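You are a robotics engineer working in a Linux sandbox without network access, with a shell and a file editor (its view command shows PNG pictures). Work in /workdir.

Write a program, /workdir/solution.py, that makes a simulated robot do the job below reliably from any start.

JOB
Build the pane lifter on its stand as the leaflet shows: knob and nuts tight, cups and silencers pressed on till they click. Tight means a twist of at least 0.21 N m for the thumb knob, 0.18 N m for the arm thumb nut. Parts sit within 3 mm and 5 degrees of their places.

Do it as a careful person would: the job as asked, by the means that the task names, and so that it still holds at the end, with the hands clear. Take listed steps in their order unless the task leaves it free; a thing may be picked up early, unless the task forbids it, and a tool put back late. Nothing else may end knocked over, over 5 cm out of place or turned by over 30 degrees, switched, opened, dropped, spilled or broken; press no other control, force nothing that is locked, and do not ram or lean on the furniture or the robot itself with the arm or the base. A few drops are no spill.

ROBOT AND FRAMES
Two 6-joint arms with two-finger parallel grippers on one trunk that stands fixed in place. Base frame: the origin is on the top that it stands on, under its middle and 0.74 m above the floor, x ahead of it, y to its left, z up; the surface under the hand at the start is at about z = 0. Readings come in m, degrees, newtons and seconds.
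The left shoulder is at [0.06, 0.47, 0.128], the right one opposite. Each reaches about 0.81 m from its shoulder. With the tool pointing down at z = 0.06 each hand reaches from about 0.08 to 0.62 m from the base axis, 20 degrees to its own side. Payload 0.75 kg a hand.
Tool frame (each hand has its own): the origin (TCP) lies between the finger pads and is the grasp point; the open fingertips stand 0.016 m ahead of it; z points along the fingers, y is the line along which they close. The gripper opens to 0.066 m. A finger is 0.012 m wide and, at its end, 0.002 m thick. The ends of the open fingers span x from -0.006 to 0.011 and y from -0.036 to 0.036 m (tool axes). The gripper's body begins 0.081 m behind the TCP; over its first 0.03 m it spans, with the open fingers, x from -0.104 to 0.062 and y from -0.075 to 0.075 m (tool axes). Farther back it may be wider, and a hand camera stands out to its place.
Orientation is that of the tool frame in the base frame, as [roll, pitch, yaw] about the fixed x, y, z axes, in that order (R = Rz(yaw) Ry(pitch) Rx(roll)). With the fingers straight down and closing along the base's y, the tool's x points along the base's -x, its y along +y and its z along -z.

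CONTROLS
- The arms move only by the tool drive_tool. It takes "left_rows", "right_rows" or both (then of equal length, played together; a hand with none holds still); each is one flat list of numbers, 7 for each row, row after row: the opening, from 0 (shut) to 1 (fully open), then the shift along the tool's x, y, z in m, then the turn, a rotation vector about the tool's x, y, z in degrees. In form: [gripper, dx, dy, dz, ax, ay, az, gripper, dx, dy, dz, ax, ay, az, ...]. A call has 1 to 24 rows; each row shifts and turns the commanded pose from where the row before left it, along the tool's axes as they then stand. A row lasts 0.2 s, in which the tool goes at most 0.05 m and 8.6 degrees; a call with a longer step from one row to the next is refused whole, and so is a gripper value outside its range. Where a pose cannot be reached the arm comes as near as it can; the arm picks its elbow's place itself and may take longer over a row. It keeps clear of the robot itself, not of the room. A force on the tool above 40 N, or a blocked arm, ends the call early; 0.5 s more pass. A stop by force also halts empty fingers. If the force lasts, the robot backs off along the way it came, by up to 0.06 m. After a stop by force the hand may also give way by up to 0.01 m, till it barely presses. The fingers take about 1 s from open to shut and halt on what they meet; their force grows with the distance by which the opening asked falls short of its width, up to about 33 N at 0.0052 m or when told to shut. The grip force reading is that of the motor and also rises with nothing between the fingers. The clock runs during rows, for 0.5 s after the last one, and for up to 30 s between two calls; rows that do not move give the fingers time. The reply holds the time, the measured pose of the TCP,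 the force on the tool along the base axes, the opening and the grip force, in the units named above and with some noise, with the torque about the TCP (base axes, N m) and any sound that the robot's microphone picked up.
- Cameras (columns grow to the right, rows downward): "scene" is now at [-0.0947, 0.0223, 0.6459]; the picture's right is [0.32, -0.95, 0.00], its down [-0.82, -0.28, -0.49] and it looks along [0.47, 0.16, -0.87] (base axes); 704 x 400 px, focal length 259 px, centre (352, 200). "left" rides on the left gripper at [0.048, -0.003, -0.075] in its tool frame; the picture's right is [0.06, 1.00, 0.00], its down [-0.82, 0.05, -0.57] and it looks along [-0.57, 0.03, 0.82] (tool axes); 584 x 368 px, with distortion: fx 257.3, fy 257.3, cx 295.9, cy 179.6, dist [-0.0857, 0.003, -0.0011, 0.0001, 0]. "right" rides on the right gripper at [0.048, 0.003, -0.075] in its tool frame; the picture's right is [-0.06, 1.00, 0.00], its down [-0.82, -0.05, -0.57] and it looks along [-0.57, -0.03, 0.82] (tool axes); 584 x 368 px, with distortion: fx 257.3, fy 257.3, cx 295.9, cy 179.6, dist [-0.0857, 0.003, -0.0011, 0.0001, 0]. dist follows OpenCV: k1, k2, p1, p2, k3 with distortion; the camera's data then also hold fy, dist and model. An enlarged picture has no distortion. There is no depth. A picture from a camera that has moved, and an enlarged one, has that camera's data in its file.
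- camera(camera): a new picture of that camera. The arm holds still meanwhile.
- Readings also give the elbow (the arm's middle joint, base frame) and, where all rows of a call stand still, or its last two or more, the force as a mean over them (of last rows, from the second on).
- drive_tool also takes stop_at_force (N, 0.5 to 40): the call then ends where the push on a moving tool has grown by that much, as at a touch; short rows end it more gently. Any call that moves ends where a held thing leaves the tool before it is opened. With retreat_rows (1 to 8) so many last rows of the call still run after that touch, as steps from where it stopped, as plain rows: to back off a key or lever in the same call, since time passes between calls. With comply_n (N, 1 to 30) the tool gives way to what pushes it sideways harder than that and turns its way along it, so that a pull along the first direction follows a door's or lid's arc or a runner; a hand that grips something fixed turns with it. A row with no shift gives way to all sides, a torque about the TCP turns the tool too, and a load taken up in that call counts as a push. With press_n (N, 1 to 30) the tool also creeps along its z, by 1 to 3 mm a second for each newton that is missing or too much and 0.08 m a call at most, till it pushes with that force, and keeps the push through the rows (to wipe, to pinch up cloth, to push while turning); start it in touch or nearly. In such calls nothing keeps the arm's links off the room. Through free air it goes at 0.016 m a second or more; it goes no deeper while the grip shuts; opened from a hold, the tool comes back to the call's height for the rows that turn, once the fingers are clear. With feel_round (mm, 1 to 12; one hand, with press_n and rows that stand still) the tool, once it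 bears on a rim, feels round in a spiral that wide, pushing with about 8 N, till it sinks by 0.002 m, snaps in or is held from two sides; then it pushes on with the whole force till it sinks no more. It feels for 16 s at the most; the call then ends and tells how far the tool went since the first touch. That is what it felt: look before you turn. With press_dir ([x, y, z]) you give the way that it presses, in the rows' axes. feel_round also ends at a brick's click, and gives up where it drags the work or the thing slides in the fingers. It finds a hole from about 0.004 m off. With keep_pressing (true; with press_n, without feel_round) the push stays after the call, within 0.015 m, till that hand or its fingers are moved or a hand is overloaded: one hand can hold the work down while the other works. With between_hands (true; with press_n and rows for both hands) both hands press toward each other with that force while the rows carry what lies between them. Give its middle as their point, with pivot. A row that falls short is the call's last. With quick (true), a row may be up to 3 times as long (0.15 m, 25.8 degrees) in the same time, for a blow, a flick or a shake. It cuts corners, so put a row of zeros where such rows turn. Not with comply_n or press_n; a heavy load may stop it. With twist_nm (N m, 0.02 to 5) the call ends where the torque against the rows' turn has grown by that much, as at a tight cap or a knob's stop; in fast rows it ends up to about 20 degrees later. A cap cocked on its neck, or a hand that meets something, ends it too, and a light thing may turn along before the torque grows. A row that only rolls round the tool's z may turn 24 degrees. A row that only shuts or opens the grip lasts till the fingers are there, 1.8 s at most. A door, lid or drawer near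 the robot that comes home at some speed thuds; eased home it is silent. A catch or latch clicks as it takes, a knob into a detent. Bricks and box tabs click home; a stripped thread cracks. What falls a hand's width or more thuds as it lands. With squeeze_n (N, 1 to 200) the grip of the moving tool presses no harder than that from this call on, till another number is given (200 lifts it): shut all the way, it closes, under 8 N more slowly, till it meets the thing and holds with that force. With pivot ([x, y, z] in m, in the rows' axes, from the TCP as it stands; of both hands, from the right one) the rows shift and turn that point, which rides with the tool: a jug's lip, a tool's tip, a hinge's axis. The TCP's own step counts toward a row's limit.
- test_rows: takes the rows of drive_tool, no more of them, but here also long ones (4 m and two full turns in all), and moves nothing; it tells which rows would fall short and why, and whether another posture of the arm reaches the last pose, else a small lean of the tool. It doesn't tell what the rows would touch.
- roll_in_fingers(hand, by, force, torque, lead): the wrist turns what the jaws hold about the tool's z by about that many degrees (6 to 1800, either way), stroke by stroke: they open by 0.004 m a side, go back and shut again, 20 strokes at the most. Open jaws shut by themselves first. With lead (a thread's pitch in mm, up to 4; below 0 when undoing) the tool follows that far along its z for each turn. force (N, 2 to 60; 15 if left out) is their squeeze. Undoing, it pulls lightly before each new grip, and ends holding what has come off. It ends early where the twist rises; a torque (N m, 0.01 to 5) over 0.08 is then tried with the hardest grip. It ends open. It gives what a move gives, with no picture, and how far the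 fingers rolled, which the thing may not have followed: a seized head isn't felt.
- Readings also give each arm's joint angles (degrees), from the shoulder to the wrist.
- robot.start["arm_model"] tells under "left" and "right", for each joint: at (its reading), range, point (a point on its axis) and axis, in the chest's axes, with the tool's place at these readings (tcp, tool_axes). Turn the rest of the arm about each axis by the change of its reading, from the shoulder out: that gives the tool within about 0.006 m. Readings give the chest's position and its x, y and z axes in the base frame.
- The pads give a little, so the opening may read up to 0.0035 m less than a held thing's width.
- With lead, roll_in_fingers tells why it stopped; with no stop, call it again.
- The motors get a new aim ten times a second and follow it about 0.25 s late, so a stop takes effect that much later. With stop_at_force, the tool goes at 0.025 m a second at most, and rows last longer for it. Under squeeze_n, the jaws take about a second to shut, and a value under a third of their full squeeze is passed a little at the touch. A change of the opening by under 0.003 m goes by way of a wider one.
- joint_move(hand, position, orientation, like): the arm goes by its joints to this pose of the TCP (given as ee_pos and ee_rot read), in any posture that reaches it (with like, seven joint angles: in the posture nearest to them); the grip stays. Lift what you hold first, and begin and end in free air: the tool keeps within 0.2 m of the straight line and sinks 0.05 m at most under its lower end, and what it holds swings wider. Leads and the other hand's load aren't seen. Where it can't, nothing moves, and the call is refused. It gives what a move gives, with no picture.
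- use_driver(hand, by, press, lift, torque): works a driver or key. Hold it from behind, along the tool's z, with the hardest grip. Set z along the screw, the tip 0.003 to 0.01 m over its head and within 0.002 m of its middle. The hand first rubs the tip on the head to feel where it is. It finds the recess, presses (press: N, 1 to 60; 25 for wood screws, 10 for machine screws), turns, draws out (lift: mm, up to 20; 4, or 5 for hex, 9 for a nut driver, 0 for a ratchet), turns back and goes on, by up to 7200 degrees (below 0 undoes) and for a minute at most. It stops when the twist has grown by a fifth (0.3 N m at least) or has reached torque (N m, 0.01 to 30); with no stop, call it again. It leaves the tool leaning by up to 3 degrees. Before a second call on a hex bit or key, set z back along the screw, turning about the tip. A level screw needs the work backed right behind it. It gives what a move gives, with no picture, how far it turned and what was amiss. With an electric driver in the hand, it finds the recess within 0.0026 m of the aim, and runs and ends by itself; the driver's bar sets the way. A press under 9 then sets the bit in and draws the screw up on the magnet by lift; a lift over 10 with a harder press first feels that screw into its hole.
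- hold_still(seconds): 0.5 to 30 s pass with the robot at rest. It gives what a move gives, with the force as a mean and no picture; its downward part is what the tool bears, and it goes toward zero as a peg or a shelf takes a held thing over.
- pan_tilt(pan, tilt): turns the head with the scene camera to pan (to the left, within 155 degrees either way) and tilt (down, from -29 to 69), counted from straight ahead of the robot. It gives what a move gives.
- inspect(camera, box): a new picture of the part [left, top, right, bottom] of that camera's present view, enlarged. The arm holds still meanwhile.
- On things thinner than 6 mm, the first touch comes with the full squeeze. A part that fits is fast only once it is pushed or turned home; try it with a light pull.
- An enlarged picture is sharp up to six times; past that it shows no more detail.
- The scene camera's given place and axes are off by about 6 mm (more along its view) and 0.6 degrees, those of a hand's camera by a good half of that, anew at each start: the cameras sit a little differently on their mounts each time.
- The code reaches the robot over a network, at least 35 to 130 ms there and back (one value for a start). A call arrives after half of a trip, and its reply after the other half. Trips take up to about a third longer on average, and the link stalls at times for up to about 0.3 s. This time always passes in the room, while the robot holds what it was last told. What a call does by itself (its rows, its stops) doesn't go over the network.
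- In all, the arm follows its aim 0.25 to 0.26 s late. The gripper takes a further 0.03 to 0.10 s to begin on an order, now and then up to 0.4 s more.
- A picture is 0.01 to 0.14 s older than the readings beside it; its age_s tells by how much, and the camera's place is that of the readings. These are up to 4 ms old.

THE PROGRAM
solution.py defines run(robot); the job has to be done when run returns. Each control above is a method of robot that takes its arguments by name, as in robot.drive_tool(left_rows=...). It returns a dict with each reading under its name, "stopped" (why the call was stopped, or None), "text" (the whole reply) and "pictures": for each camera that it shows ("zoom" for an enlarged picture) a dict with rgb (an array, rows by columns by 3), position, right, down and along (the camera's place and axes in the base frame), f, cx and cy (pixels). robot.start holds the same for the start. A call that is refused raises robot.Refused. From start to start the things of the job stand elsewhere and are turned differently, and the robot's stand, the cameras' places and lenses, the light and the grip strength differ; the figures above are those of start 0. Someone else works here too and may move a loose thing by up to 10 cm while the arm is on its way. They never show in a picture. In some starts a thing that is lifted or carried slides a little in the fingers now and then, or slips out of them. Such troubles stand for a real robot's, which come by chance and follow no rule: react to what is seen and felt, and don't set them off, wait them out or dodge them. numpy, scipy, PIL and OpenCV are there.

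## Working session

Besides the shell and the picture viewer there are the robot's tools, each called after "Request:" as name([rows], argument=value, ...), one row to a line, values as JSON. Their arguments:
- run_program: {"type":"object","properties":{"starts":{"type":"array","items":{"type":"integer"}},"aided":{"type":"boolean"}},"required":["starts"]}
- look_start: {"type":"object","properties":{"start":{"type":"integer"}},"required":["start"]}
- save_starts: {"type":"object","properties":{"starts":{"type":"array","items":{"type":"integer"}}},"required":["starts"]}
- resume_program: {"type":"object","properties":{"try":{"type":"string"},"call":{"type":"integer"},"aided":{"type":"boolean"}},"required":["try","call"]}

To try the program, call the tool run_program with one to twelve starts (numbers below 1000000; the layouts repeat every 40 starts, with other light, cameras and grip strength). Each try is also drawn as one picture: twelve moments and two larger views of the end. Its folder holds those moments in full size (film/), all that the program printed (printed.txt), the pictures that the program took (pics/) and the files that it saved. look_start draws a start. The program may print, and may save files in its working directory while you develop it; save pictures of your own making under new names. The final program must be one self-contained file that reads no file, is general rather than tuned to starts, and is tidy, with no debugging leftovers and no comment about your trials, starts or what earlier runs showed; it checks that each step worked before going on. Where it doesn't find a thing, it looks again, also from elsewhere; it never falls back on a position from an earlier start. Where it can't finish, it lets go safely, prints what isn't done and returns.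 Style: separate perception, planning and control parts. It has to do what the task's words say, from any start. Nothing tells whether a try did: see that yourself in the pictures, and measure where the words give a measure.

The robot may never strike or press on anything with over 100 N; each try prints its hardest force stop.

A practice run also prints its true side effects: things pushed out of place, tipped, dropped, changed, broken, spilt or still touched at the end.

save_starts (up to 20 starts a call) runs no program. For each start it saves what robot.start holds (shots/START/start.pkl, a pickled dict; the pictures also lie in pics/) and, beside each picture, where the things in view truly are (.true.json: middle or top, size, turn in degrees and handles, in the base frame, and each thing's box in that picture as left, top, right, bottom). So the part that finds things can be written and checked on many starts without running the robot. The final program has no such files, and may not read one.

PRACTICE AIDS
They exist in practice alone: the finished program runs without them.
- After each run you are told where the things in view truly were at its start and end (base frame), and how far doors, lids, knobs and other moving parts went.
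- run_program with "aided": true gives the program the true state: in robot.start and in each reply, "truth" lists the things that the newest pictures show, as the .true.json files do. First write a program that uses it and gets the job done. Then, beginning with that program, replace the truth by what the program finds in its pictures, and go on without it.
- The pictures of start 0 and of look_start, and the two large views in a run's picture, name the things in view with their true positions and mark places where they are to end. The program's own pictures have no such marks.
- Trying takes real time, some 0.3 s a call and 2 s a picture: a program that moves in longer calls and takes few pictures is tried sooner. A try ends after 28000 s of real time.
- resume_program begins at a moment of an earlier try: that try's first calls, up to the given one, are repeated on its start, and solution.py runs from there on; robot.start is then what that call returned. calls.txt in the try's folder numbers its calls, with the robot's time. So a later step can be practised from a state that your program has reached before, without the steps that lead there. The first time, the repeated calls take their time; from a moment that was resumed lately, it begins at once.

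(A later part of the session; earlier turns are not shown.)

```bash
cd /workdir; cat parts/b_models.py
```

```text
# ======================================================================================
# Models of the parts, the furniture and the gripper (mm, z up from the underside)
# ======================================================================================

@dataclass(eq=False)
class Kind:
    name: str
    shape: Shape
    colour: str
    painted: int                     # so many of the shape's first solids have that colour
    shade: tuple = (-9.0, 9.0)       # range of its brightness, as a logarithm of the table's
    count: int = 0                   # so many belong to the lifter
    is_round: bool = False
    grip_height: float = 0.0         # where on its axis the fingers hold it
    bite: float = 0.0                # how far the fingertips go past that point
    grip_width: float = 0.0
    pad: float = 3.5                 # where along the tool's x the pads hold it
    weight: float = 0.0              # in newtons, where it matters
    rests: dict = field(default_factory=lambda: {"upright": np.eye(4)})

    def __post_init__(self):
        self.middle = np.mean([solid.middle for solid in self.shape.solids[:self.painted]], axis=0)
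        self.radius = np.linalg.norm(self.shape.corners - self.middle, axis=1).max()
        self.grip_point = UP * self.grip_height * MM
        self.width = self.grip_width * MM
        self.span = 2 * self.shape.corners[:, 1].max()
        self.skin = self.shape.skin(5 * MM if self.count else max(6 * MM, self.radius / 11))
        inside = np.vstack([solid.middle + 0.6 * (solid.skin(self.radius / 3) - solid.middle)
                            for solid in self.shape.solids[:self.painted]])
        self.core = inside[::len(inside) // 60 + 1]

    def may_rest(self, **turns):
        """Adds other ways to lie on the table, each a rotation vector in degrees."""
        for name, vector in turns.items():
            pose = frame(axes=turn(np.radians(vector)))
            foot = apply(pose, self.middle) * (1, 1, 0) + UP * apply(pose, self.shape.corners)[:, 2].min()
            self.rests[name] = shifted(pose, -foot)
        return self


def stand_shape():
    shape = Shape().box(-59.8, 59.8, -74.8, 74.8, 0, 6.9)
    shape.outline([(-54, -40.6, 6.9), (-39.3, -40.6, 6.9), (-39.3, 40.6, 6.9), (-54, 40.6, 6.9)])
    shape.cone(0, 0, 6.9, 34, 20, rims=(0, 0), sides=0).cone(0, 0, 34, 49.4, 34)
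    shape.cone(0, 0, 49.4, 95.5, 3.6, rims=(0, 0))
    for side in (-1, 1):
        shape.cone(0, 22 * side, 49.4, 64, 2.4, rims=(0, 0))
        for end in (-1, 1):
            shape.ring(47.4 * end, 62.5 * side, 8.3, 4.8).ring(47.4 * end, 62.5 * side, 8.3, 2)
    return shape


def beam_shape():
    shape = Shape().box(-117.8, 117.8, -16, 16, 0, 11.7).ring(0, 0, 11.7, 4.45)
    for end in (-1, 1):
        shape.ring(22 * end, 0, 11.7, 2.9).cone(STUD * end, 0, 11.7, 36, 2.7, rims=(0, 4), sides=3)
        for near, far in ((78, 84.5), (111.4, 117.8)):
            shape.box(near * end, far * end, -16, 16, 11.7, 15.3, foot=False)
    return shape


def ejector_shape():
    shape = Shape().box(-52.9, 52.9, -15.9, 15.9, 0, 22).ring(0, 0, 22, 4.4)
    for end in (-1, 1):
        shape.ring(22.1 * end, 0, 22, 2.95).ring(PORT * end, 0, 22, 4.17)
    return shape


def cross_arm_shape():
    shape = Shape().box(-72.9, 72.9, -12, 12, 0, 11.5).ring(0, 0, 11.5, 3.3, weight=3)
    for end in (-1, 1):
        shape.cone(POST * end, 0, 11.5, 14.8, 8.9, sides=0).cone(POST * end, 0, 14.8, 50, 3.85, rims=(0, 1))
    return shape


def thumb_shape(radius, height, hub, neck, bore):
    shape = Shape().cone(0, 0, neck, height, radius).cone(0, 0, 0, neck, hub, rims=(1, 0))
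    return shape.ring(0, 0, height, bore).ring(0, 0, 0, bore)


def silencer_shape():
    shape = Shape().cone(0, 0, 9.2, 30, 7.9, rims=(1, 0)).cone(0, 0, 0, 9.2, 3.9, rims=(1, 0))
    return shape.cone(0, 0, 30, 31, 7.9, 6.9, rims=(1, 0), sides=0)


def cup_shape():
    shape = Shape().cone(0, 0, 19.5, 29.5, 10.4, 19.8, rims=(0, 0))
    shape.cone(0, 0, 29.5, 31, 19.8, rims=(0, 1), sides=0)
    shape.cone(0, 0, 14.6, 19.5, 14.2, 10.4, rims=(1, 0)).cone(0, 0, 12, 14.6, 10.4, 14.2, rims=(0, 0))
    return shape.cone(0, 0, 0, 12, 9.9, rims=(1, 0)).ring(0, 0, 0, 4.2)


def leaflet_shape():
    """A sheet that leans back from its foot on the y axis, cut in strips so that each has a height of its own."""
    shape = Shape().outline([(0, -210, 0), (0, 210, 0), (135, 210, 265), (135, -210, 265)])
    for low in np.arange(8) / 8:
        shape.hull([(135 * s + x, y, 265 * s) for s in (low, low + 1 / 8) for y in (-210, 210) for x in (0, 6)])
    return shape.hull([(135, y, z) for y in (-200, 200) for z in (0, 255)] + [(195, y, 0) for y in (-200, 200)])


@lru_cache(maxsize=32)
def finger_shape(width):
    """Both fingers in the tool frame; each section is (z, x from, x to, y from, y to), y counted from the opening."""
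    sections = [(15, -0.4, 9.3, 0, 2), (-25, -15.5, 17.4, 4.2, 19.3), (-47, -25, 28, 6.5, 27), (-81, -27, 28, 8, 28)]
    shape, half = Shape(), width / MM / 2
    for side in (-1, 1):
        for pair in zip(sections, sections[1:]):
            shape.hull([(x, side * (half + y), z) for z, *span in pair for x in span[:2] for y in span[2:]])
        shape.line((9.3, side * half, 15), (-0.4, side * half, 15))
        shape.line((-0.4, side * half, 15), (-22.7, side * (half + 6.3), -45))
        shape.line((9.3, side * (half + 2), 15), (17.4, side * (half + 19.3), -25))
    return shape


STUD, PORT, POST = 97.8, 41.2, 60.0      # mm from the middle: the beam's studs, the ejector's ports, an arm's posts
BLACK, METAL, WHITE = (-9.0, -0.75), (-0.9, 0.5), (-0.3, 9.0)
FLIP = {"inverted": (0, 180, 0)}

STAND = Kind("stand", stand_shape(), "neutral", 1, BLACK)
LEAFLET = Kind("leaflet", leaflet_shape(), "neutral", 8, WHITE)
HOLDER = Kind("holder", Shape().box(-45, 45, -15, 15, 0, 12), "neutral", 1, BLACK)
BEAM = Kind("main beam", beam_shape(), "neutral", 1, METAL, 1, False, 6, 3.5, 32, weight=1.5)
EJECTOR = Kind("ejector", ejector_shape(), "blue", 1, count=1, grip_height=10, bite=4, grip_width=32, weight=1.0)
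CROSS_ARM = Kind("cross arm", cross_arm_shape(), "red", 1, count=2, grip_height=8, bite=2, grip_width=24, weight=0.7)
KNOB = Kind("thumb knob", thumb_shape(15.8, 19, 10, 7.6, 4.1), "neutral", 1, BLACK, 1, True, 12, 3, 30.5, 1.5)
NUT = Kind("thumb nut", thumb_shape(13, 16, 9, 6.9, 3.25), "neutral", 1, METAL, 2, True, 11, 3, 24.5, 1.5)
SILENCER = Kind("silencer", silencer_shape(), "neutral", 1, WHITE, 2, True, 17, 3, 15.5)
SLEEVE = Kind("sleeve", Shape().cone(0, 0, 0, 24, 8.85).ring(0, 0, 24, 4.4).ring(0, 0, 0, 4.4), "yellow", 1,
              count=4, is_round=True, grip_height=12, bite=3, grip_width=17)
CUP = Kind("suction cup", cup_shape(), "neutral", 4, BLACK, 4, True, 30, 20, 34.5)

KNOB.may_rest(lying=(0, 52, 0), edge=(0, 90, 0), **FLIP)
NUT.may_rest(lying=(0, 60, 0), edge=(0, 90, 0), **FLIP)
SILENCER.may_rest(lying=(0, 90, 0), **FLIP)
SLEEVE.may_rest(lying=(0, 90, 0))
CUP.may_rest(lying=(0, 71, 0), **FLIP)
EJECTOR.may_rest(lying=(90, 0, 0))
CROSS_ARM.may_rest(lying=(90, 0, 0))
BEAM.may_rest(lying=(90, 0, 0))
KINDS = (STAND, HOLDER, BEAM, EJECTOR, CROSS_ARM, KNOB, NUT, SILENCER, SLEEVE, CUP)

GRIPPER_BODY = (Shape().box(-28, 28, -75, 75, -106, -81).box(38, 62, -11, 11, -92, -70).box(28, 50, -11, 11, -106, -85)
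                .box(-104, -28, -28, 28, -150, -102).box(-32, 28, -28, 28, -215, -106))
POLE = Kind("pole", Shape().cone(0, 0, 0, 16, 54).cone(0, 0, 16, 60, 42).hull(
    [(x + dx, dy, z) for x, z in ((0, 60), (-230, 400)) for dx in (-30, 30) for dy in (-30, 30)]), "neutral", 3)
ARM_BASE = Kind("arm base", Shape().cone(0, 0, 0, 20, 108).cone(0, 0, 20, 82, 72).cone(0, 0, 82, 165, 58)
                .box(-200, -60, -52, 52, 0, 62), "neutral", 4)
FINGERTIP = 15 * MM                      # the fingertips stand so far ahead of the TCP
FULL_OPENING = 66 * MM


class Linkage:
    """The kinematics of one arm: waist, shoulder, elbow and a wrist whose three axes meet in a point."""

    MASSES = np.array([0.8, 0.3, 0.5, 0.7])      # upper arm, elbow, forearm and hand, in kg

    def __init__(self, model, chest):
        real = [0, 1, 3, 4, 5, 6]
        points = np.array(model["point"])[real] + chest
        self.shoulder = points[1]
        self.upper = np.linalg.norm(points[2] - points[1])
        self.fore = np.linalg.norm(points[4] - points[2])
        self.hand = np.linalg.norm(np.add(model["tcp"], chest) - points[4])
        upper = points[2] - points[1]
        self.crank = math.atan2(np.cross(UP, upper) @ model["axis"][1], upper[2]) - math.radians(model["at"][1])
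        mirror = np.sign(model["axis"][0][2])
        self.signs = np.array([mirror, 1, 1, mirror, 1, mirror])
        self.low, self.high = np.radians(model["range"])[real].T

    def from_readings(self, degrees):
        return np.radians(np.delete(degrees, 2)) * self.signs

    def refined(self, joints, pose):
        """The joint angles that agree best with rounded readings of themselves and of the tool's pose."""
        tool, points, axes = self.chain(joints)
        weights = np.r_[np.ones(3) / (0.06 * MM), np.ones(3) / (0.03 * DEGREE)]
        slopes = weights[:, None] * (adjoint(inverse(tool)) @ np.r_[np.cross(points, axes).T, axes.T])
        stiffness = slopes.T @ slopes + np.eye(6) / (0.03 * DEGREE) ** 2
        return joints + np.linalg.solve(stiffness, slopes.T @ (weights * difference(tool, pose)))

    def to_readings(self, joints):
        return np.insert(np.degrees(joints * self.signs), 2, 0.0).tolist()

    def chain(self, joints):
        """The tool's pose, and a point on each joint's axis with that axis."""
        waist = about_z(joints[0])
        elbow = self.shoulder + self.upper * waist @ about_y(joints[1] + self.crank)[:, 2]
        forearm = waist @ about_y(joints[1] + joints[2])
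        wrist = elbow + self.fore * forearm[:, 2]
        hand = forearm @ about_z(joints[3]) @ about_y(joints[4])
        points = np.array([self.shoulder, self.shoulder, elbow, wrist, wrist, wrist])
        axes = np.array([UP, waist[:, 1], waist[:, 1], forearm[:, 2], hand[:, 1], hand[:, 2]])
        return frame(wrist + self.hand * hand[:, 2], hand @ about_z(joints[5])), points, axes

    def forward(self, joints):
        return self.chain(joints)[0]

    def stretch(self, pose):
        """How far the wrist lies from the shoulder, as a share of the arm's length."""
        return np.linalg.norm(pose[:3, 3] - self.hand * pose[:3, 2] - self.shoulder) / (self.upper + self.fore)

    def inverse(self, pose):
        """The joint angles for a pose of the tool, elbow up, or None where it lies out of reach."""
        x, y, z = pose[:3, 3] - self.hand * pose[:3, 2] - self.shoulder
        span = math.hypot(x, y, z)
        cosine = (span ** 2 - self.upper ** 2 - self.fore ** 2) / (2 * self.upper * self.fore)
        if abs(cosine) >= 1:
            return None
        bend = math.acos(cosine)
        upper = math.acos(z / span) - math.atan2(self.fore * math.sin(bend), self.upper + self.fore * cosine)
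        waist = math.atan2(y, x)
        rest = (about_z(waist) @ about_y(upper + bend)).T @ pose[:3, :3]
        return np.array([waist, upper - self.crank, bend + self.crank, math.atan2(rest[1, 2], rest[0, 2]),
                         math.acos(np.clip(rest[2, 2], -1, 1)), math.atan2(rest[2, 1], -rest[2, 0])])

    def allows(self, joints, margin=0.0):
        return joints is not None and np.all(joints > self.low + margin) and np.all(joints < self.high - margin)

    def weight(self, joints):
        """The torque of the arm's own weight about each joint."""
        pose, points, axes = self.chain(joints)
        shoulder, elbow, wrist = points[0], points[2], points[3]
        places = np.array([(shoulder + elbow) / 2, (2 * elbow + wrist) / 3, (elbow + 4 * wrist) / 5,
                           (wrist + pose[:3, 3]) / 2])
        borne = np.array([[1, 1, 1, 1]] * 2 + [[0, 1, 1, 1]] + [[0, 0, 0, 1]] * 3) * self.MASSES
        lever = borne @ places - borne.sum(1)[:, None] * points
        return 9.81 * (lever[:, 0] * axes[:, 1] - lever[:, 1] * axes[:, 0])

    def pushing(self, joints, force):
        """The torque about each joint that pushes the tool down with a force."""
        pose, points, axes = self.chain(joints)
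        return force * (np.cross(pose[:3, 3] - points, -UP) * axes).sum(1)
```

```bash
cd /workdir; cat parts/d_world.py; cat parts/f_control.py
```

```text
# ======================================================================================
# Perception: where everything is
# ======================================================================================

class Node:
    """A frame whose pose on its parent is known only roughly. The unknowns are shifts and turns along the parent's axes."""

    size = 6

    def __init__(self, parent, local):
        self.parent, self.local = parent, local

    def pose(self):
        return self.local if self.parent is None else self.parent.pose() @ self.local

    def twists(self):
        """How the frame moves, in the base frame, with each of its unknowns."""
        return adjoint(self.pose()) @ adjoint(frame(axes=self.local[:3, :3].T))

    def spread(self, covariance):
        """The covariance of the unknowns for one that is given in the frame's own axes."""
        axes = adjoint(frame(axes=self.local[:3, :3]))
        return axes @ covariance @ axes.T

    def correct(self, step):
        self.local = frame(self.local[:3, 3] + step[:3], turn(step[3:]) @ self.local[:3, :3])


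class Joints(Node):
    """An arm's joints: each truly stands off its reading by an offset, and gives way under the arm's weight."""

    size = 12

    def __init__(self, parent, linkage, readings):
        super().__init__(parent, None)
        self.linkage, self.errors = linkage, np.zeros(12)
        self.set(readings)

    def set(self, readings):
        self.readings, self.load = readings, self.linkage.weight(readings)
        self.correct(0)

    def spread(self, covariance):
        return covariance

    def hidden(self, load):
        return self.errors[:6] + self.errors[6:] * load

    def correct(self, step):
        self.errors += step
        self.local, self.points, self.axes = self.linkage.chain(self.readings + self.hidden(self.load))

    def twists(self):
        twists = adjoint(self.parent.pose()) @ np.r_[np.cross(self.points, self.axes).T, self.axes.T]
        return np.c_[twists, twists * self.load]


class Body(Node):
    """A thing. Its state is loose, held, mounted, fixed or robot."""

    def __init__(self, kind, parent, local, state, rest="upright"):
        super().__init__(parent, local)
        self.kind, self.state, self.rest = kind, state, rest
        self.score = self.detail = 0.0      # how well it was recognised, and in how many pixels to the metre

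    def middle(self):
        return apply(self.pose(), self.kind.middle)

    def grip_point(self):
        return apply(self.pose(), self.kind.grip_point)


class Estimate:
    """An extended Kalman filter over the unknowns of all nodes."""

    MODEL_ERROR = scatter(0.15, 0.15)

    def __init__(self):
        self.priors, self.spans, self.covariance = {}, {}, np.zeros((0, 0))

    def add(self, node, covariance):
        count = len(self.covariance)
        self.priors[node], self.spans[node] = covariance, slice(count, count + node.size)
        self.covariance = np.pad(self.covariance, (0, node.size))
        self.loosen(node, covariance)
        return node

    def remove(self, node):
        span, start = self.spans.pop(node), 0
        del self.priors[node]
        self.covariance = np.delete(np.delete(self.covariance, span, 0), span, 1)
        for other in self.spans:
            self.spans[other], start = slice(start, start + other.size), start + other.size

    def loosen(self, node, covariance, keep=1.0):
        span = self.spans[node]
        self.covariance[span] *= keep
        self.covariance[:, span] *= keep
        self.covariance[span, span] += node.spread(covariance)

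    def restart(self):
        """Keeps the present values, but with the first uncertainty."""
        for node, covariance in self.priors.items():
            self.loosen(node, covariance, keep=0.0)

    def expect(self, body, camera):
        """The body's pose as the camera should see it, its covariance, and its slopes by the unknowns."""
        slopes = np.zeros((6, len(self.covariance)))
        for node, sign in ((body, 1), (camera, -1)):
            while node is not None:
                slopes[:, self.spans[node]] += sign * node.twists()
                node = node.parent
        slopes = adjoint(inverse(body.pose())) @ slopes
        return inverse(camera.pose()) @ body.pose(), slopes @ self.covariance @ slopes.T + self.MODEL_ERROR, slopes

    def update(self, body, camera, match):
        expected, covariance, slopes = self.expect(body, camera)
        prior = np.linalg.inv(covariance)
        after = np.linalg.inv(prior + match.information)
        gain = self.covariance @ slopes.T @ prior
        step = gain @ after @ (match.pull + match.information @ difference(expected, match.pose))
        goal = expected @ nudge(slopes @ step)
        for _ in range(2):
            for node, span in self.spans.items():
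                node.correct(step[span])
            step = gain @ difference(inverse(camera.pose()) @ body.pose(), goal)
        self.covariance -= gain @ (covariance - after) @ gain.T
        self.covariance = (self.covariance + self.covariance.T) / 2


class Arm:
    """What is known of one arm. Joint angles are always those that the robot reads."""

    SWAY = scatter(0.35, 0.12)      # what the model of the joints leaves unexplained in any one posture

    def __init__(self, side, start, estimate):
        self.side, self.estimate = side, estimate
        self.linkage = Linkage(start["arm_model"][side], np.array(start["chest position"]))
        tool = self.read_pose(start)
        self.mount = inverse(tool) @ camera_pose(start["pictures"][side])
        self.width = start[side + "_gripper_width"]
        self.held = None
        self.pictured = self.linkage.inverse(tool)
        errors = np.diag(np.radians([1.2, 1.2, 1, 3.3, 2.2, 2.8, 0, 0.1, 0.1, 0.15, 0.3, 0]) ** 2)
        self.base = estimate.add(Node(None, np.eye(4)), scatter(4, 0.3, self.linkage.shoulder))
        self.joints = estimate.add(Joints(self.base, self.linkage, self.pictured), errors)
        self.sway = estimate.add(Node(self.joints, np.eye(4)), self.SWAY)
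        self.camera = estimate.add(Node(self.sway, self.mount), scatter(3, 0.4))
        self.fingers = estimate.add(Node(self.sway, np.eye(4)), scatter(0.8, 0.2))

    def read_pose(self, reply):
        axes = Rotation.from_euler("xyz", reply[self.side + "_ee_rot"], degrees=True).as_matrix()
        return frame(reply[self.side + "_ee_pos"], axes)

    def take(self, reply):
        joints = self.linkage.from_readings(reply[self.side + "_joint angles"])
        self.joints.set(self.linkage.refined(joints, self.read_pose(reply)))
        self.width = reply[self.side + "_gripper_width"]

    def aim(self, given_pose):
        """Makes ready for a picture of the hand's camera."""
        joints = self.linkage.inverse(given_pose @ inverse(self.mount))
        if joints is not None and np.abs(joints - self.joints.readings).max() < 90 * DEGREE:
            self.joints.set(joints)
        keep = 0.95 * math.exp(-np.linalg.norm(self.joints.readings - self.pictured) / 0.6)
        self.estimate.loosen(self.sway, (1 - keep ** 2) * self.SWAY, keep)
        self.sway.local = nudge(keep * difference(np.eye(4), self.sway.local))
        self.pictured = self.joints.readings

    @property
    def readings(self):
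        return self.joints.readings

    def finger_shape(self):
        return finger_shape(round(self.width, 4))

    def tool(self, joints=None):
        """Where the fingers truly are, now or at other joint angles."""
        if joints is None:
            return self.fingers.pose()
        true = joints + self.joints.hidden(self.linkage.weight(joints))
        return self.base.local @ self.linkage.forward(true) @ self.sway.local @ self.fingers.local

    def joints_for(self, tool):
        """The joint angles that put the fingers at a pose, or None."""
        true = self.linkage.inverse(inverse(self.base.local) @ tool @ inverse(self.sway.local @ self.fingers.local))
        return None if true is None else true - self.joints.hidden(self.linkage.weight(true))


class World:
    """The arms, the cameras and the things, as all pictures so far show them."""

    GOOD, VERY_GOOD = 0.5, 0.65      # the least share of a thing's edges that a picture has to show; more at first
    ON_TABLE = ((60, 60, 0.1), (0.1, 0.1, 15))

    def __init__(self, start):
        self.estimate = Estimate()
        self.arms = {side: Arm(side, start, self.estimate) for side in ("left", "right")}
        self.head = self.estimate.add(Node(None, np.eye(4)), scatter(0.5, 0.05))
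        self.scene = self.estimate.add(Node(self.head, np.eye(4)), scatter(np.array([6, 6, 10]), 0.7))
        self.bodies, self.history = [], []
        self.origin = self.add(Body(POLE, None, np.eye(4), "robot"), np.zeros((6, 6)))
        for arm in self.arms.values():
            self.add(Body(ARM_BASE, None, flat(*arm.linkage.shoulder[:2]), "robot"), np.zeros((6, 6)))
        self.anchor()

    def anchor(self):
        """Takes in that, however a hand is turned, its fingers lie within some millimetres of where they are read."""
        information = np.diag([1, 1, 1, 0, 0, 0]) / (7 * MM) ** 2
        for arm in self.arms.values():
            readings, side = arm.readings, np.sign(arm.linkage.shoulder[1])
            for x, y in ((0.2, 0.2), (0.45, 0.35), (0.3, 0.0)):
                pose = frame((x, y * side, 0.05), downward(0))
                arm.joints.set(arm.linkage.inverse(pose))
                self.estimate.update(arm.fingers, self.origin, Match(pose, information))
            arm.joints.set(readings)

    def add(self, body, covariance):
        self.bodies.append(body)
        return self.estimate.add(body, covariance)

    def forget(self, body):
        for child in [other for other in self.bodies if other.parent is body]:
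            self.forget(child)
        for arm in self.arms.values():
            arm.held = None if arm.held is body else arm.held
        self.bodies.remove(body)
        self.estimate.remove(body)

    def move(self, body, parent, local, state, covariance):
        """Puts a body on another parent; what was known of its place no longer counts."""
        body.parent, body.local, body.state = parent, local, state
        self.estimate.loosen(body, covariance, keep=0.0)
        for arm in self.arms.values():
            arm.held = body if parent is arm.fingers else None if arm.held is body else arm.held

    def unsettle(self, body):
        """Allows that a loose thing has been pushed a little, or lies askew."""
        self.estimate.loosen(body, scatter(4, 7, body.kind.middle))
        body.detail = 0.0

    def let_slide(self, body, spread):
        """Allows that a held part has slid and swung a little between the fingers."""
        shift, spin = np.array([1.5, 0.1, 1.5]), np.array([0.3, 1 if body.kind.is_round else 3, 0.1])
        self.estimate.loosen(body, spread ** 2 * scatter(shift, spin, body.kind.grip_point))

    def things(self, kind=None, state=None):
        return [body for body in self.bodies if kind in (None, body.kind) and state in (None, body.state)]

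    def is_complete(self):
        return all(len(self.things(kind)) >= kind.count for kind in KINDS)

    def within_reach(self, point):
        spans = [np.linalg.norm(point[:2] - arm.linkage.shoulder[:2]) for arm in self.arms.values()]
        return min(spans) < 0.74 and point[0] > -0.2

    def aim(self, given_pose, arm):
        """The camera node for a picture of an arm's camera, or of the scene camera."""
        if arm is not None:
            arm.aim(given_pose)
            return arm.camera
        self.head.local = given_pose
        self.estimate.loosen(self.head, self.estimate.priors[self.head], keep=0.0)
        return self.scene

    def screens(self, arm, without=()):
        """What may hide anything from the camera of an arm, or from the scene camera, as (shape, pose, margin)."""
        to_camera = inverse((arm.camera if arm else self.scene).pose())
        screens = [(arm.finger_shape(), to_camera @ arm.tool(), 0.8 * MM)] if arm else []
        return screens + [(body.kind.shape, to_camera @ body.pose(), 1.0 * MM if body.state == "held" else -0.4 * MM)
                          for body in self.bodies if body not in without]

    def observe(self, view, arm=None):
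        """Corrects the estimate by a picture. Returns the match of each body that it shows."""
        camera = self.aim(view.given_pose, arm)
        found = {}
        if arm and arm.held is None and arm.width > 25 * MM:
            match = Matcher(view, arm.finger_shape()).fit(*self.estimate.expect(arm.fingers, camera)[:2])
            if match and match.quality > 0.6:
                self.estimate.update(arm.fingers, camera, match)
                found[arm.fingers] = match
        if arm and self.history is not None:
            self.lock_on(view, arm)
        for body in self.in_sight(view, arm, camera):
            matcher = Matcher(view, body.kind.shape, self.screens(arm, [body]))
            expected, covariance, _ = self.estimate.expect(body, camera)
            match = matcher.fit(expected, covariance)
            if self.is_shown(matcher, body.kind, match):
                found[body] = match if arm else match.bearing()
                self.estimate.update(body, camera, found[body])
            elif body.state == "loose" and self.is_gone(matcher, body.kind, match, expected, covariance):
                self.forget(body)
        if self.history is not None:
            self.history.append((view.given_pose, arm, arm and arm.readings, found))
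        return found

    def lock_on(self, view, arm):
        """Lays all things on a picture at once, for as long as the hand's camera is known only roughly."""
        bodies = self.in_sight(view, arm, arm.camera)
        if len(bodies) < 2:
            return
        group = Group([(body.kind.shape, inverse(bodies[0].pose()) @ body.pose()) for body in bodies])
        matcher = Matcher(view, group, self.screens(arm, bodies))
        match = matcher.fit(*self.estimate.expect(bodies[0], arm.camera)[:2])
        if match and match.quality > 0.3:
            self.estimate.update(bodies[0], arm.camera, Match(match.pose, np.linalg.inv(scatter(3, 1))))

    def in_sight(self, view, arm, camera):
        """The bodies that are worth a fit, those that fill most of the picture first."""
        to_camera, sizes = inverse(camera.pose()), {}
        for body in self.bodies:
            points = apply(to_camera @ body.pose(), body.kind.core)
            size = body.kind.radius * view.focal / np.linalg.norm(points.mean(0)) * view.contains(points).mean()
            if body.state == "held":
                size = 1000 * (arm is not None and body is arm.held)
            if body.state != "robot" and body.kind is not LEAFLET and size > 7:
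                sizes[body] = size
        return sorted(sizes, key=lambda body: -sizes[body])

    def is_shown(self, matcher, kind, match):
        if match is None or match.quality < (self.GOOD if self.history is None else self.VERY_GOOD):
            return False
        share = matcher.share(matcher.view.colours[kind.colour], match.pose, kind.core)
        return share is None or share > (0.4 if match.quality < 0.7 else 0.1)

    def is_gone(self, matcher, kind, match, expected, covariance):
        """Whether the picture plainly shows bare table where a thing should be."""
        large = kind.radius * matcher.view.focal > 11 * np.linalg.norm(expected[:3, 3])
        known = np.trace(covariance[:2, :2]) < (kind.radius / 2) ** 2
        bare = (matcher.share(matcher.view.table, expected, kind.core) or 0) > 0.8
        return large and known and bare and match is not None and match.quality < 0.3

    def discover(self, view, arm=None, kinds=KINDS):
        """Adds the things that an observed picture newly shows, and names anew the small ones that it shows better."""
        camera = arm.camera if arm else self.scene

        def detail(point):
            return view.focal / np.linalg.norm(point - camera.pose()[:3, 3])

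        doubtful = [body for body in self.things(state="loose")
                    if (body.kind.is_round or body.rest != "upright") and detail(body.middle()) > 1.25 * body.detail]
        finder = Finder(view, camera.pose(), self.screens(arm, doubtful))
        kinds = [kind for kind in kinds if kind.count or not self.things(kind)]
        for sighting in filter(None, [finder.find_leaflet()] if kinds == [LEAFLET] else finder.find(kinds, self.within_reach)):
            kind, body = sighting.kind, None
            middle = apply(sighting.pose, kind.middle)
            for other in doubtful:
                if other in self.bodies and np.linalg.norm(other.middle() - middle) < 0.8 * max(kind.radius, other.kind.radius):
                    if (other.kind, other.rest) == (kind, sighting.rest):
                        body = other
                    else:
                        self.forget(other)
            if body is None:
                body = Body(kind, None, sighting.pose, "loose" if kind.count else "fixed", sighting.rest)
                self.add(body, table_scatter(kind.rests[body.rest], *self.ON_TABLE))
                match = sighting.match if arm else sighting.match.bearing()
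                self.estimate.update(body, camera, match)
                if self.history is not None:
                    self.history[-1][3][body] = match
            body.score, body.detail = sighting.score, detail(middle)

    def settle(self):
        """Goes through the first pictures again, now that the arms' large errors are known."""
        for _ in range(2):
            self.estimate.restart()
            self.anchor()
            for given_pose, arm, readings, found in self.history:
                if arm:
                    arm.joints.set(readings)
                camera = self.aim(given_pose, arm)
                for body, match in found.items():
                    if body in self.estimate.spans:
                        self.estimate.update(body, camera, match)
        self.history = None
# ======================================================================================
# Control
# ======================================================================================

class Setback(Exception):
    """A step did not go as planned and has to be tried anew."""


class Link:
    """The way to the robot. Every reply brings what is known of the arms up to date."""

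    def __init__(self, robot, world):
        self.robot, self.world = robot, world
        self.has_clicked = False     # whether a part was heard to snap on, and has not popped off since

    def call(self, control, **arguments):
        try:
            reply = getattr(self.robot, control)(**arguments)
        except self.robot.Refused as refusal:
            raise Setback(f"{control} was refused: {refusal}") from refusal
        for sound in re.findall("snap|click|pop", str(reply.get("heard"))):
            self.has_clicked = sound != "pop"
        return reply

    def move(self, control, **arguments):
        reply = self.call(control, **arguments)
        for arm in self.world.arms.values():
            arm.take(reply)
        return reply

    def picture(self, camera, box=None):
        if box is None:
            return View(self.call("camera", camera=camera)["pictures"][camera])
        return View(self.call("inspect", camera=camera, box=[int(edge) for edge in box])["pictures"]["zoom"])


class Hand:
    """Moves one arm. Its joints sag and stick, so each is aimed past its goal by what it will stay behind."""

    SAG = np.radians([0, -0.162, -0.137, 0, -0.3, 0])              # per N m of weight
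    PLAY = np.radians([0.15, 0.15, 0.22, 0.1, 0.13, 0.17])
    PLAY_PER_LOAD = np.radians([0, 0.095, 0.055, 0, 0.05, 0])
    ROLL_STIFFNESS = 0.15 / DEGREE                                 # N m per radian that the roll joint stays behind
    STRIDE, SWING, SPIN = 40 * MM, 8 * DEGREE, 23 * DEGREE         # the most that one row shifts, turns and rolls

    def __init__(self, link, arm):
        self.link, self.arm, self.linkage = link, arm, arm.linkage
        self.aim = arm.readings.copy()
        self.aim_is_known = False
        self.opening = min(arm.width, FULL_OPENING)

    def lead(self, joints, ways):
        """The aim that brings the joints there, each coming the given way (from -1 to 1; 0 leaves it at ease)."""
        load = self.linkage.weight(joints) + self.linkage.pushing(joints, self.arm.held.kind.weight if self.arm.held else 0)
        return joints + self.SAG * load + ways * (self.PLAY + self.PLAY_PER_LOAD * np.abs(load))

    def checked(self, reply):
        if reply["stopped"]:
            self.aim, self.aim_is_known = self.arm.readings.copy(), False
            raise Setback(f"the {self.arm.side} arm was stopped: {reply['stopped']}")

    def set_aim(self, aim):
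        pose = self.linkage.forward(aim)
        reply = self.link.move("joint_move", hand=self.arm.side, position=pose[:3, 3].tolist(),
                               orientation=Rotation.from_matrix(pose[:3, :3]).as_euler("xyz", degrees=True).tolist(),
                               like=self.linkage.to_readings(aim))
        self.aim, self.aim_is_known = aim, True
        self.checked(reply)

    def relax(self):
        """Aims at where the arm stands, so that it presses on nothing."""
        self.set_aim(self.lead(self.arm.readings, 0))

    def drive(self, steps, **options):
        rows = [[self.opening / FULL_OPENING, *step[:3], *np.degrees(step[3:])] for step in steps]
        for first in range(0, len(rows), 24):
            numbers = np.ravel(rows[first:first + 24]).tolist()
            self.checked(self.link.move("drive_tool", **{self.arm.side + "_rows": numbers}, **options))

    def set_opening(self, opening):
        self.opening = min(opening, FULL_OPENING)
        self.drive([np.zeros(6)])

    def follow(self, route):
        """Goes along a route of joint angles, a list of legs, and halts briefly between the legs."""
        if not self.aim_is_known:
            self.relax()
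        steps, joints, pose = [], self.arm.readings, self.linkage.forward(self.aim)
        aim, ways = self.aim, np.zeros(6)
        for leg in route:
            for goal in leg:
                ways = np.clip(ways + (goal - joints) / (0.3 * DEGREE), -1, 1)
                joints, aim = goal, self.lead(goal, ways)
                end = self.linkage.forward(aim)
                step = difference(pose, end)
                count = math.ceil(max(np.linalg.norm(step[:3]) / self.STRIDE, np.linalg.norm(step[3:]) / self.SWING))
                for left in range(count, 0, -1):
                    steps.append(difference(pose, end) / left)
                    pose = pose @ nudge(steps[-1])
            steps.append(np.zeros(6))
        self.drive(steps[:-1])
        self.aim = aim
        if np.abs(self.arm.readings - joints).max() > 5 * DEGREE:
            self.aim, self.aim_is_known = self.arm.readings.copy(), False
            raise Setback(f"the {self.arm.side} arm fell short of its route")

    def step(self, tool, push=0.0):
        """One short move toward a pose of the fingers, pushing down with so many newtons. Returns what is left."""
        goal = self.arm.joints_for(tool)
        if not self.linkage.allows(goal):
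            raise Setback(f"the {self.arm.side} arm cannot reach its goal")
        change, at_ease = goal - self.arm.readings, self.lead(goal, 0)
        resting = np.clip((self.aim + change - at_ease) / (self.lead(goal, 1) - at_ease), -0.6, 0.6)
        aim = self.lead(goal, np.where(np.abs(change) > 0.03 * DEGREE, np.sign(change), resting))
        self.set_aim(aim - self.SAG * self.linkage.pushing(goal, push))
        return tool[:3, 3] - self.arm.tool()[:3, 3]

    def reach(self, tool, aside=0.5 * MM, height=1.2 * MM, tries=4):
        """Brings the fingers to a pose nearby."""
        for _ in range(tries):
            left = self.step(tool)
            if np.hypot(*left[:2]) < aside and abs(left[2]) < height:
                break

    def rub(self, radius):
        """Swings the hand about the wrist, so that the fingertips go round a spiral and come back to its middle."""
        wrist = frame(-UP * self.linkage.hand)
        poses = [np.eye(4)]
        for index, size in enumerate(np.r_[np.linspace(0.3, 1, 21), 0.6, 0.3, 0]):
            swing = size * radius / self.linkage.hand * about_z(index * 50 * DEGREE)[:, 0]
            poses.append(wrist @ frame(axes=turn(swing + UP * size * math.sin(index / 1.7) * DEGREE)) @ inverse(wrist))
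        self.drive([difference(start, end) for start, end in zip(poses, poses[1:])])

    def roll(self, angle, twist=None):
        """Turns the last joint alone to an angle. Returns False where a twist (N m) ended that early."""
        if not self.aim_is_known:
            self.relax()
        change = angle - self.aim[5]
        count = max(math.ceil(abs(change) / self.SPIN), 1)
        try:
            self.drive([np.r_[np.zeros(5), change / count]] * count, **({"twist_nm": twist} if twist else {}))
        except Setback as setback:
            if twist and "torque" in str(setback):
                return False
            raise
        self.aim = np.r_[self.aim[:5], angle]
        return True

    def twist(self):
        """The torque with which the last joint turns what the fingers hold."""
        return (self.aim[5] - self.arm.readings[5] - self.PLAY[5]) * self.ROLL_STIFFNESS
```

```bash
cd /workdir; cat dev/hook.py; for s in 49 19 17; do echo == $s; grep -n -E "STOP|##|Setback|PICK|PUT|DONE|HEARD" runs/037_start$s/log.txt | cut -c1-170 | head -40; done
```

```text
import os, sys, time, pickle, traceback
np.set_printoptions(precision=1, suppress=True, linewidth=250)
_LOG = None; _N = [0, 0]; _JOB = [None]
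def _say(*a):
    _LOG.write(f"{_N[1]:.0f}s c{_N[0]} " + " ".join(str(x) for x in a) + "\n"); _LOG.flush()
class _Proxy:
    def __init__(s, robot): s.robot = robot; s.start = robot.start; s.Refused = robot.Refused
    def __getattr__(s, name):
        def call(**k):
            _N[0] += 1
            r = getattr(s.robot, name)(**k)
            _N[1] = r.get('time', _N[1]); s.last = r
            pickle.dump((_N[0], name, k, {a: b for a, b in r.items() if a != 'pictures'}), _CALLS); _CALLS.flush()
            if r.get('heard'): _say('HEARD', r['heard'])
            if r.get('stopped'): _say('STOP', r['stopped'])
            return r
        return call
def _overlay(W, v, arm, found):
    im = v.rgb.copy(); cam = arm.camera if arm else W.scene; C = inverse(cam.pose())
    for b in W.in_sight(v, arm, cam)[:8]:
        u = Matcher(v, b.kind.shape, W.screens(arm, [b])).samples(C @ b.pose(), 5)[1]
        for x in u: im[int(x[1] + .5), int(x[0] + .5)] = (255, 0, 255) if b in found else (0, 255, 255)
    return im
def _wrap(cls, name, before=None, after=None):
    f = getattr(cls, name)
    def g(self, *a, **k):
        if before: before(self, *a, **k)
        r = f(self, *a, **k)
        if after: after(self, r, *a, **k)
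        return r
    setattr(cls, name, g)
def _short(b): return b.kind.name.split()[-1][:3] + {'loose': '', 'held': '*', 'mounted': '^'}.get(b.state, '') if isinstance(b, Body) else 'F'
def _held(arm):
    b = arm.held
    return f"held {apply(b.local, b.kind.grip_point) * 1000} {np.degrees(wrap(math.atan2(b.local[0, 2], b.local[2, 2]) - math.pi)):.1f} rx{np.degrees(b.local[1, 2]):.1f} w{arm.width * 1000:.1f}" if b else ''
def _obs(W, found, v, arm=None):
    _say(' look', arm.side[0] if arm else 's', ' '.join(f"{_short(b)}{m.quality:.2f}" for b, m in list(found.items())[:7]), _held(arm) if arm else '')
    cv2.imwrite(f'ov/{_N[0]:04d}.jpg', _overlay(W, v, arm, found)[..., ::-1], [cv2.IMWRITE_JPEG_QUALITY, 92])
def _mis(place, body):
    a, h, t = place.misfit(body); return f"aside {a * 1000:.1f} h {h * 1000:.1f} ang {np.degrees(t):.1f}"
_wrap(World, 'observe', after=_obs)
_wrap(World, 'add', after=lambda W, r, b, c: _LOG and b.state != 'robot' and _say(' add', b.kind.name, b.rest, b.middle()[:2] * 1000))
_wrap(World, 'forget', before=lambda W, b: _say(' forget', b.kind.name, b.state, b.middle() * 1000))
_wrap(Job, 'pick', before=lambda J, g: _say('PICK', g.body.kind.name, g.body.rest, g.arm.side, g.body.middle() * 1000, 'lean %.0f' % np.degrees(math.acos(np.clip(-(g.body.pose() @ g.local)[2, 2], -1, 1))), '' if g.way is UP else g.way, 'cpu %.0f' % time.process_time()))
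_wrap(Job, 'put_down', before=lambda J, a, d: _say('PUT', d.rest, d.pose[:2, 3] * 1000))
_wrap(Job, 'mount', before=lambda J, a, d: _say('MOUNT', d.place.name, a.side, d.pose[:3, 3] * 1000))
def _vec(a, p): return (a.tool()[:3, :3].T @ ((a.held.pose() - p.seat())[:3, 3] * (1, 1, 0)))[:2] * 1000
def _at(a, d): return '%s v %s' % (_mis(d.place, a.held), _vec(a, d.place)) if d.place else ''
_wrap(Job, 'lower', after=lambda J, r, a, d, s, e, g: _say(' lower %.1f -> %.1f:' % (s * 1000, e * 1000), ' '.join(_STEPS[-9:]), _at(a, d), 'F', _JOB[1].last[a.side + '_ft_force']), before=lambda *a: _STEPS.clear())
_wrap(Job, 'enter', after=lambda J, r, a, d, *x: _say(' entered', d.place.kind.name, _at(a, d), 'st %.3f' % a.linkage.stretch(a.linkage.forward(a.readings))))
def _rub(H, r, radius):
    a = H.arm
    _say(' rub %.1f' % (radius * 1000), 'd', difference(_RUB[0], a.tool())[:3] * 1000, 'F', _JOB[1].last[a.side + '_ft_force'])
_RUB = [None]
_wrap(Hand, 'rub', before=lambda H, r: _RUB.__setitem__(0, H.arm.tool()), after=_rub)
_wrap(Job, 'press', after=lambda J, r, a, d: _say(' pressed', _mis(d.place, a.held)))
_wrap(Job, 'tighten', after=lambda J, r, h, p: _say(' tighten', r, ' '.join(_TW)), before=lambda *a: _TW.clear())
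_wrap(Job, 'regrip', after=lambda J, r, a, p: _say(' regrip w%.1f' % (a.width * 1000), apply(inverse(a.tool()), apply(p.seat(), p.kind.grip_point)) * 1000))
_wrap(Job, 'confirm', after=lambda J, r, a, p: _say('DONE', p.name, _mis(p, p.body)))
_wrap(Job, 'mend', before=lambda J, p: _say('MEND', p.name, _mis(p, p.body)))
_STEPS = []; _TW = []
_wrap(Hand, 'step', after=lambda H, r, *a, **k: _STEPS.append('%.1f/%.1f' % (np.hypot(*r[:2]) * 1000, -r[2] * 1000)))
_wrap(Hand, 'reach', before=lambda *a, **k: _STEPS.clear(), after=lambda H, r, *a, **k: _say(' reach', ' '.join(_STEPS)))
_wrap(Hand, 'roll', after=lambda H, r, *a, **k: _TW.append('%.0f:%.2f' % (np.degrees(H.arm.readings[5]), H.twist())))
_print = print
def print(*a):
    _say('##', *a); _print(f'{_N[1]:.0f}s c{_N[0]}', *a)
_run = run
def run(robot):
    global _LOG, _CALLS
    _CALLS = open('calls.pkl', 'wb'); pickle.dump((0, 'start', {}, {a: b for a, b in robot.start.items() if a != 'pictures'}), _CALLS)
    os.makedirs('ov', exist_ok=True); _LOG = open('log.txt', 'w'); _JOB.append(_Proxy(robot))
    try: _run(_JOB[1])
    except Exception: print(traceback.format_exc()[-900:])
    import resource; _print('cpu %.0f mem %.0f' % (time.process_time(), resource.getrusage(0).ru_maxrss / 1000))
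== 49
36:77s c36 PICK cross arm upright left [425.8 278.4   5.7] lean 0  cpu 14
40:95s c47 PUT upright [140. 200.]
41:97s c48 STOP stopped in row 9 (left hand): the held thing left the tool; the commanded pose is now the measured one
42:97s c48 ## Setback: the left arm was stopped: stopped in row 9 (left hand): the held thing left the tool; the commanded pose is now the measured one
51:111s c60 PICK main beam upright left [251.6 387.    5.9] lean 0  cpu 25
82:207s c134 DONE main beam aside 0.3 h 1.0 ang 0.4
83:207s c134 PICK ejector upright left [502.1 474.4  11. ] lean 0  cpu 28
107:270s c188 DONE ejector aside 0.6 h -0.4 ang 0.6
108:270s c188 PICK thumb knob upright left [465.6 165.8  13.1] lean 0  cpu 33
128:381s c248 STOP stopped in row 14 (left hand): the torque grew by the amount asked; the commanded pose is now the measured one
131:388s c256 DONE thumb knob aside 0.3 h -0.1 ang 0.7
132:388s c256 PICK cross arm upright left [342.4 552.3   5.7] lean 0  cpu 37
150:430s c295 DONE left cross arm aside 0.4 h -1.3 ang 0.5
151:430s c295 PICK cross arm lying left [411. 304.  12.] lean 30  cpu 40
155:442s c304 ## Setback: the fingers closed to 12 mm, which is no cross arm
158:450s c310 ## Setback: there is no way to take a cross arm
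161:454s c315 ## Setback: there is no way to take a cross arm
164:460s c320 ## Setback: there is no way to take a cross arm
167:465s c325 ## Setback: there is no way to take a cross arm
170:470s c330 ## Setback: there is no way to take a cross arm
173:475s c335 ## Setback: there is no way to take a cross arm
176:480s c340 ## Setback: there is no way to take a cross arm
179:485s c345 ## Setback: there is no way to take a cross arm
182:490s c350 ## Setback: there is no way to take a cross arm
185:496s c355 ## Setback: there is no way to take a cross arm
188:501s c360 ## Setback: there is no way to take a cross arm
191:506s c365 ## Setback: there is no way to take a cross arm
194:511s c370 ## Setback: there is no way to take a cross arm
197:516s c375 ## Setback: there is no way to take a cross arm
200:521s c380 ## Setback: there is no way to take a cross arm
202:523s c383 ## Stopping: the right cross arm would not go on
203:526s c384 ## Not done: right cross arm, left thumb nut, right thumb nut, left silencer, right silencer, far left sleeve, near left sleeve, far right sleeve, near righ
== 19
38:71s c37 PICK main beam upright left [203.7 194.1   5.7] lean 0  cpu 21
59:137s c83 DONE main beam aside 0.8 h 0.6 ang 0.4
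60:137s c83 PICK ejector upright left [453.3 374.8  10.9] lean 0  cpu 25
78:187s c131 DONE ejector aside 0.5 h -0.4 ang 0.5
79:187s c131 PICK thumb knob upright right [ 288.4 -129.1   13.3] lean 0  cpu 30
83:205s c142 PUT upright [140. -40.]
89:217s c156 PICK thumb knob upright left [140.8 -39.6  13.4] lean 0  cpu 35
113:342s c230 STOP stopped in row 14 (left hand): the torque grew by the amount asked; the commanded pose is now the measured one
116:350s c241 DONE thumb knob aside 0.1 h 0.1 ang 0.4
117:350s c241 PICK cross arm upright left [409.7 244.3   5.8] lean 0  cpu 38
135:389s c281 DONE left cross arm aside 0.5 h -0.1 ang 0.6
136:389s c281 PICK cross arm upright left [511.   84.6   5.8] lean 15  cpu 42
140:406s c295 PUT upright [120.  40.]
141:408s c296 STOP stopped in row 1 (left hand): the held thing left the tool; the commanded pose is now the measured one
142:408s c296 ## Setback: the left arm was stopped: stopped in row 1 (left hand): the held thing left the tool; the commanded pose is now the measured one
153:419s c310 PICK cross arm lying left [523.2  94.4  12. ] lean 15  cpu 48
157:434s c320 ## Setback: the fingers closed to 12 mm, which is no cross arm
160:444s c327 ## Setback: there is no way to take a cross arm
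162:446s c330 PICK cross arm lying left [525.6  95.5  11.9] lean 15  cpu 51
166:460s c342 ## Setback: the fingers closed to 12 mm, which is no cross arm
168:463s c346 PICK cross arm lying left [525.8  97.5  17.3] lean 15  cpu 55
172:481s c358 ## Setback: the fingers closed to 12 mm, which is no cross arm
174:484s c362 PICK cross arm lying left [526.4  97.8  14.9] lean 15  cpu 57
178:500s c373 ## Setback: the fingers closed to 12 mm, which is no cross arm
180:503s c377 PICK cross arm lying left [527.7  99.3  17.8] lean 30  cpu 60
184:519s c387 ## Setback: the fingers closed to 12 mm, which is no cross arm
186:522s c391 PICK cross arm lying left [530.   98.6  13.3] lean 15  cpu 63
190:537s c401 ## Setback: the fingers closed to 12 mm, which is no cross arm
193:543s c407 ## Setback: there is no way to take a cross arm
196:549s c412 ## Setback: there is no way to take a cross arm
199:554s c417 ## Setback: there is no way to take a cross arm
202:558s c422 ## Setback: there is no way to take a cross arm
205:563s c427 ## Setback: there is no way to take a cross arm
208:568s c432 ## Setback: there is no way to take a cross arm
211:572s c437 ## Setback: there is no way to take a cross arm
213:574s c440 ## Stopping: the right cross arm would not go on
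214:579s c441 ## Not done: right cross arm, left thumb nut, right thumb nut, left silencer, right silencer, far left sleeve, near left sleeve, far right sleeve, near righ
== 17
38:76s c37 PICK cross arm upright left [398.8 239.    5.7] lean 0  cpu 15
42:93s c48 PUT upright [340. 400.]
48:111s c63 PICK silencer upright right [305.  -42.2  19.6] lean 0  cpu 32
52:148s c77 PUT upright [ 300. -320.]
58:168s c92 PICK suction cup upright right [225.6  -7.8  21.2] lean 0  cpu 39
62:183s c102 PUT upright [ 280. -220.]
68:198s c116 PICK main beam upright left [143.7 261.3   5.8] lean 0  cpu 42
86:244s c161 DONE main beam aside 1.0 h 0.7 ang 0.5
87:244s c161 PICK ejector upright left [241.  345.3  11. ] lean 15  cpu 45
92:259s c172 STOP stopped in row 1 (left hand): the held thing left the tool; the commanded pose is now the measured one
93:259s c172 ## Setback: the left arm was stopped: stopped in row 1 (left hand): the held thing left the tool; the commanded pose is now the measured one
97:262s c176 PICK ejector upright left [239.7 368.6  11.2] lean 30  cpu 47
151:453s c304 ## Setback: the ejector keeps catching
203:618s c416 ## Setback: the ejector keeps catching
205:620s c419 PUT upright [ 80. 180.]
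211:634s c433 PICK ejector upright left [ 81.4 180.3  11.2] lean 0  cpu 56
266:808s c543 ## Setback: the ejector keeps catching
271:812s c549 ## Setback: the ejector cannot be made out in the fingers
273:815s c552 PUT upright [ 80. 180.]
280:831s c567 PICK ejector upright left [ 79.5 179.3  11.1] lean 0  cpu 64
298:876s c611 DONE ejector aside 0.9 h -0.3 ang 0.4
299:876s c611 PICK thumb knob upright left [154.3  78.   13. ] lean 0  cpu 68
319:982s c671 STOP stopped in row 14 (left hand): the torque grew by the amount asked; the commanded pose is now the measured one
322:992s c683 DONE thumb knob aside 0.4 h -0.2 ang 0.9
323:992s c683 PICK cross arm upright left [338.2 399.4   5.6] lean 0  cpu 71
328:1011s c695 STOP stopped in row 6 (left hand): the held thing left the tool; the commanded pose is now the measured one
329:1011s c695 ## Setback: the left arm was stopped: stopped in row 6 (left hand): the held thing left the tool; the commanded pose is now the measured one
340:1019s c708 PICK cross arm upright left [420.3 384.8   5.6] lean 0  cpu 75
358:1060s c749 DONE left cross arm aside 0.6 h -0.4 ang 0.6
359:1060s c749 PICK cross arm lying left [316.5 239.8  12. ] lean 15  cpu 79
363:1070s c758 ## Setback: the fingers closed to 12 mm, which is no cross arm
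366:1078s c764 ## Setback: there is no way to take a cross arm
369:1083s c769 ## Setback: there is no way to take a cross arm
372:1089s c774 ## Setback: there is no way to take a cross arm
375:1094s c779 ## Setback: there is no way to take a cross arm
378:1099s c784 ## Setback: there is no way to take a cross arm
381:1105s c789 ## Setback: there is no way to take a cross arm
384:1110s c794 ## Setback: there is no way to take a cross arm
387:1116s c799 ## Setback: there is no way to take a cross arm
390:1122s c804 ## Setback: there is no way to take a cross arm
```

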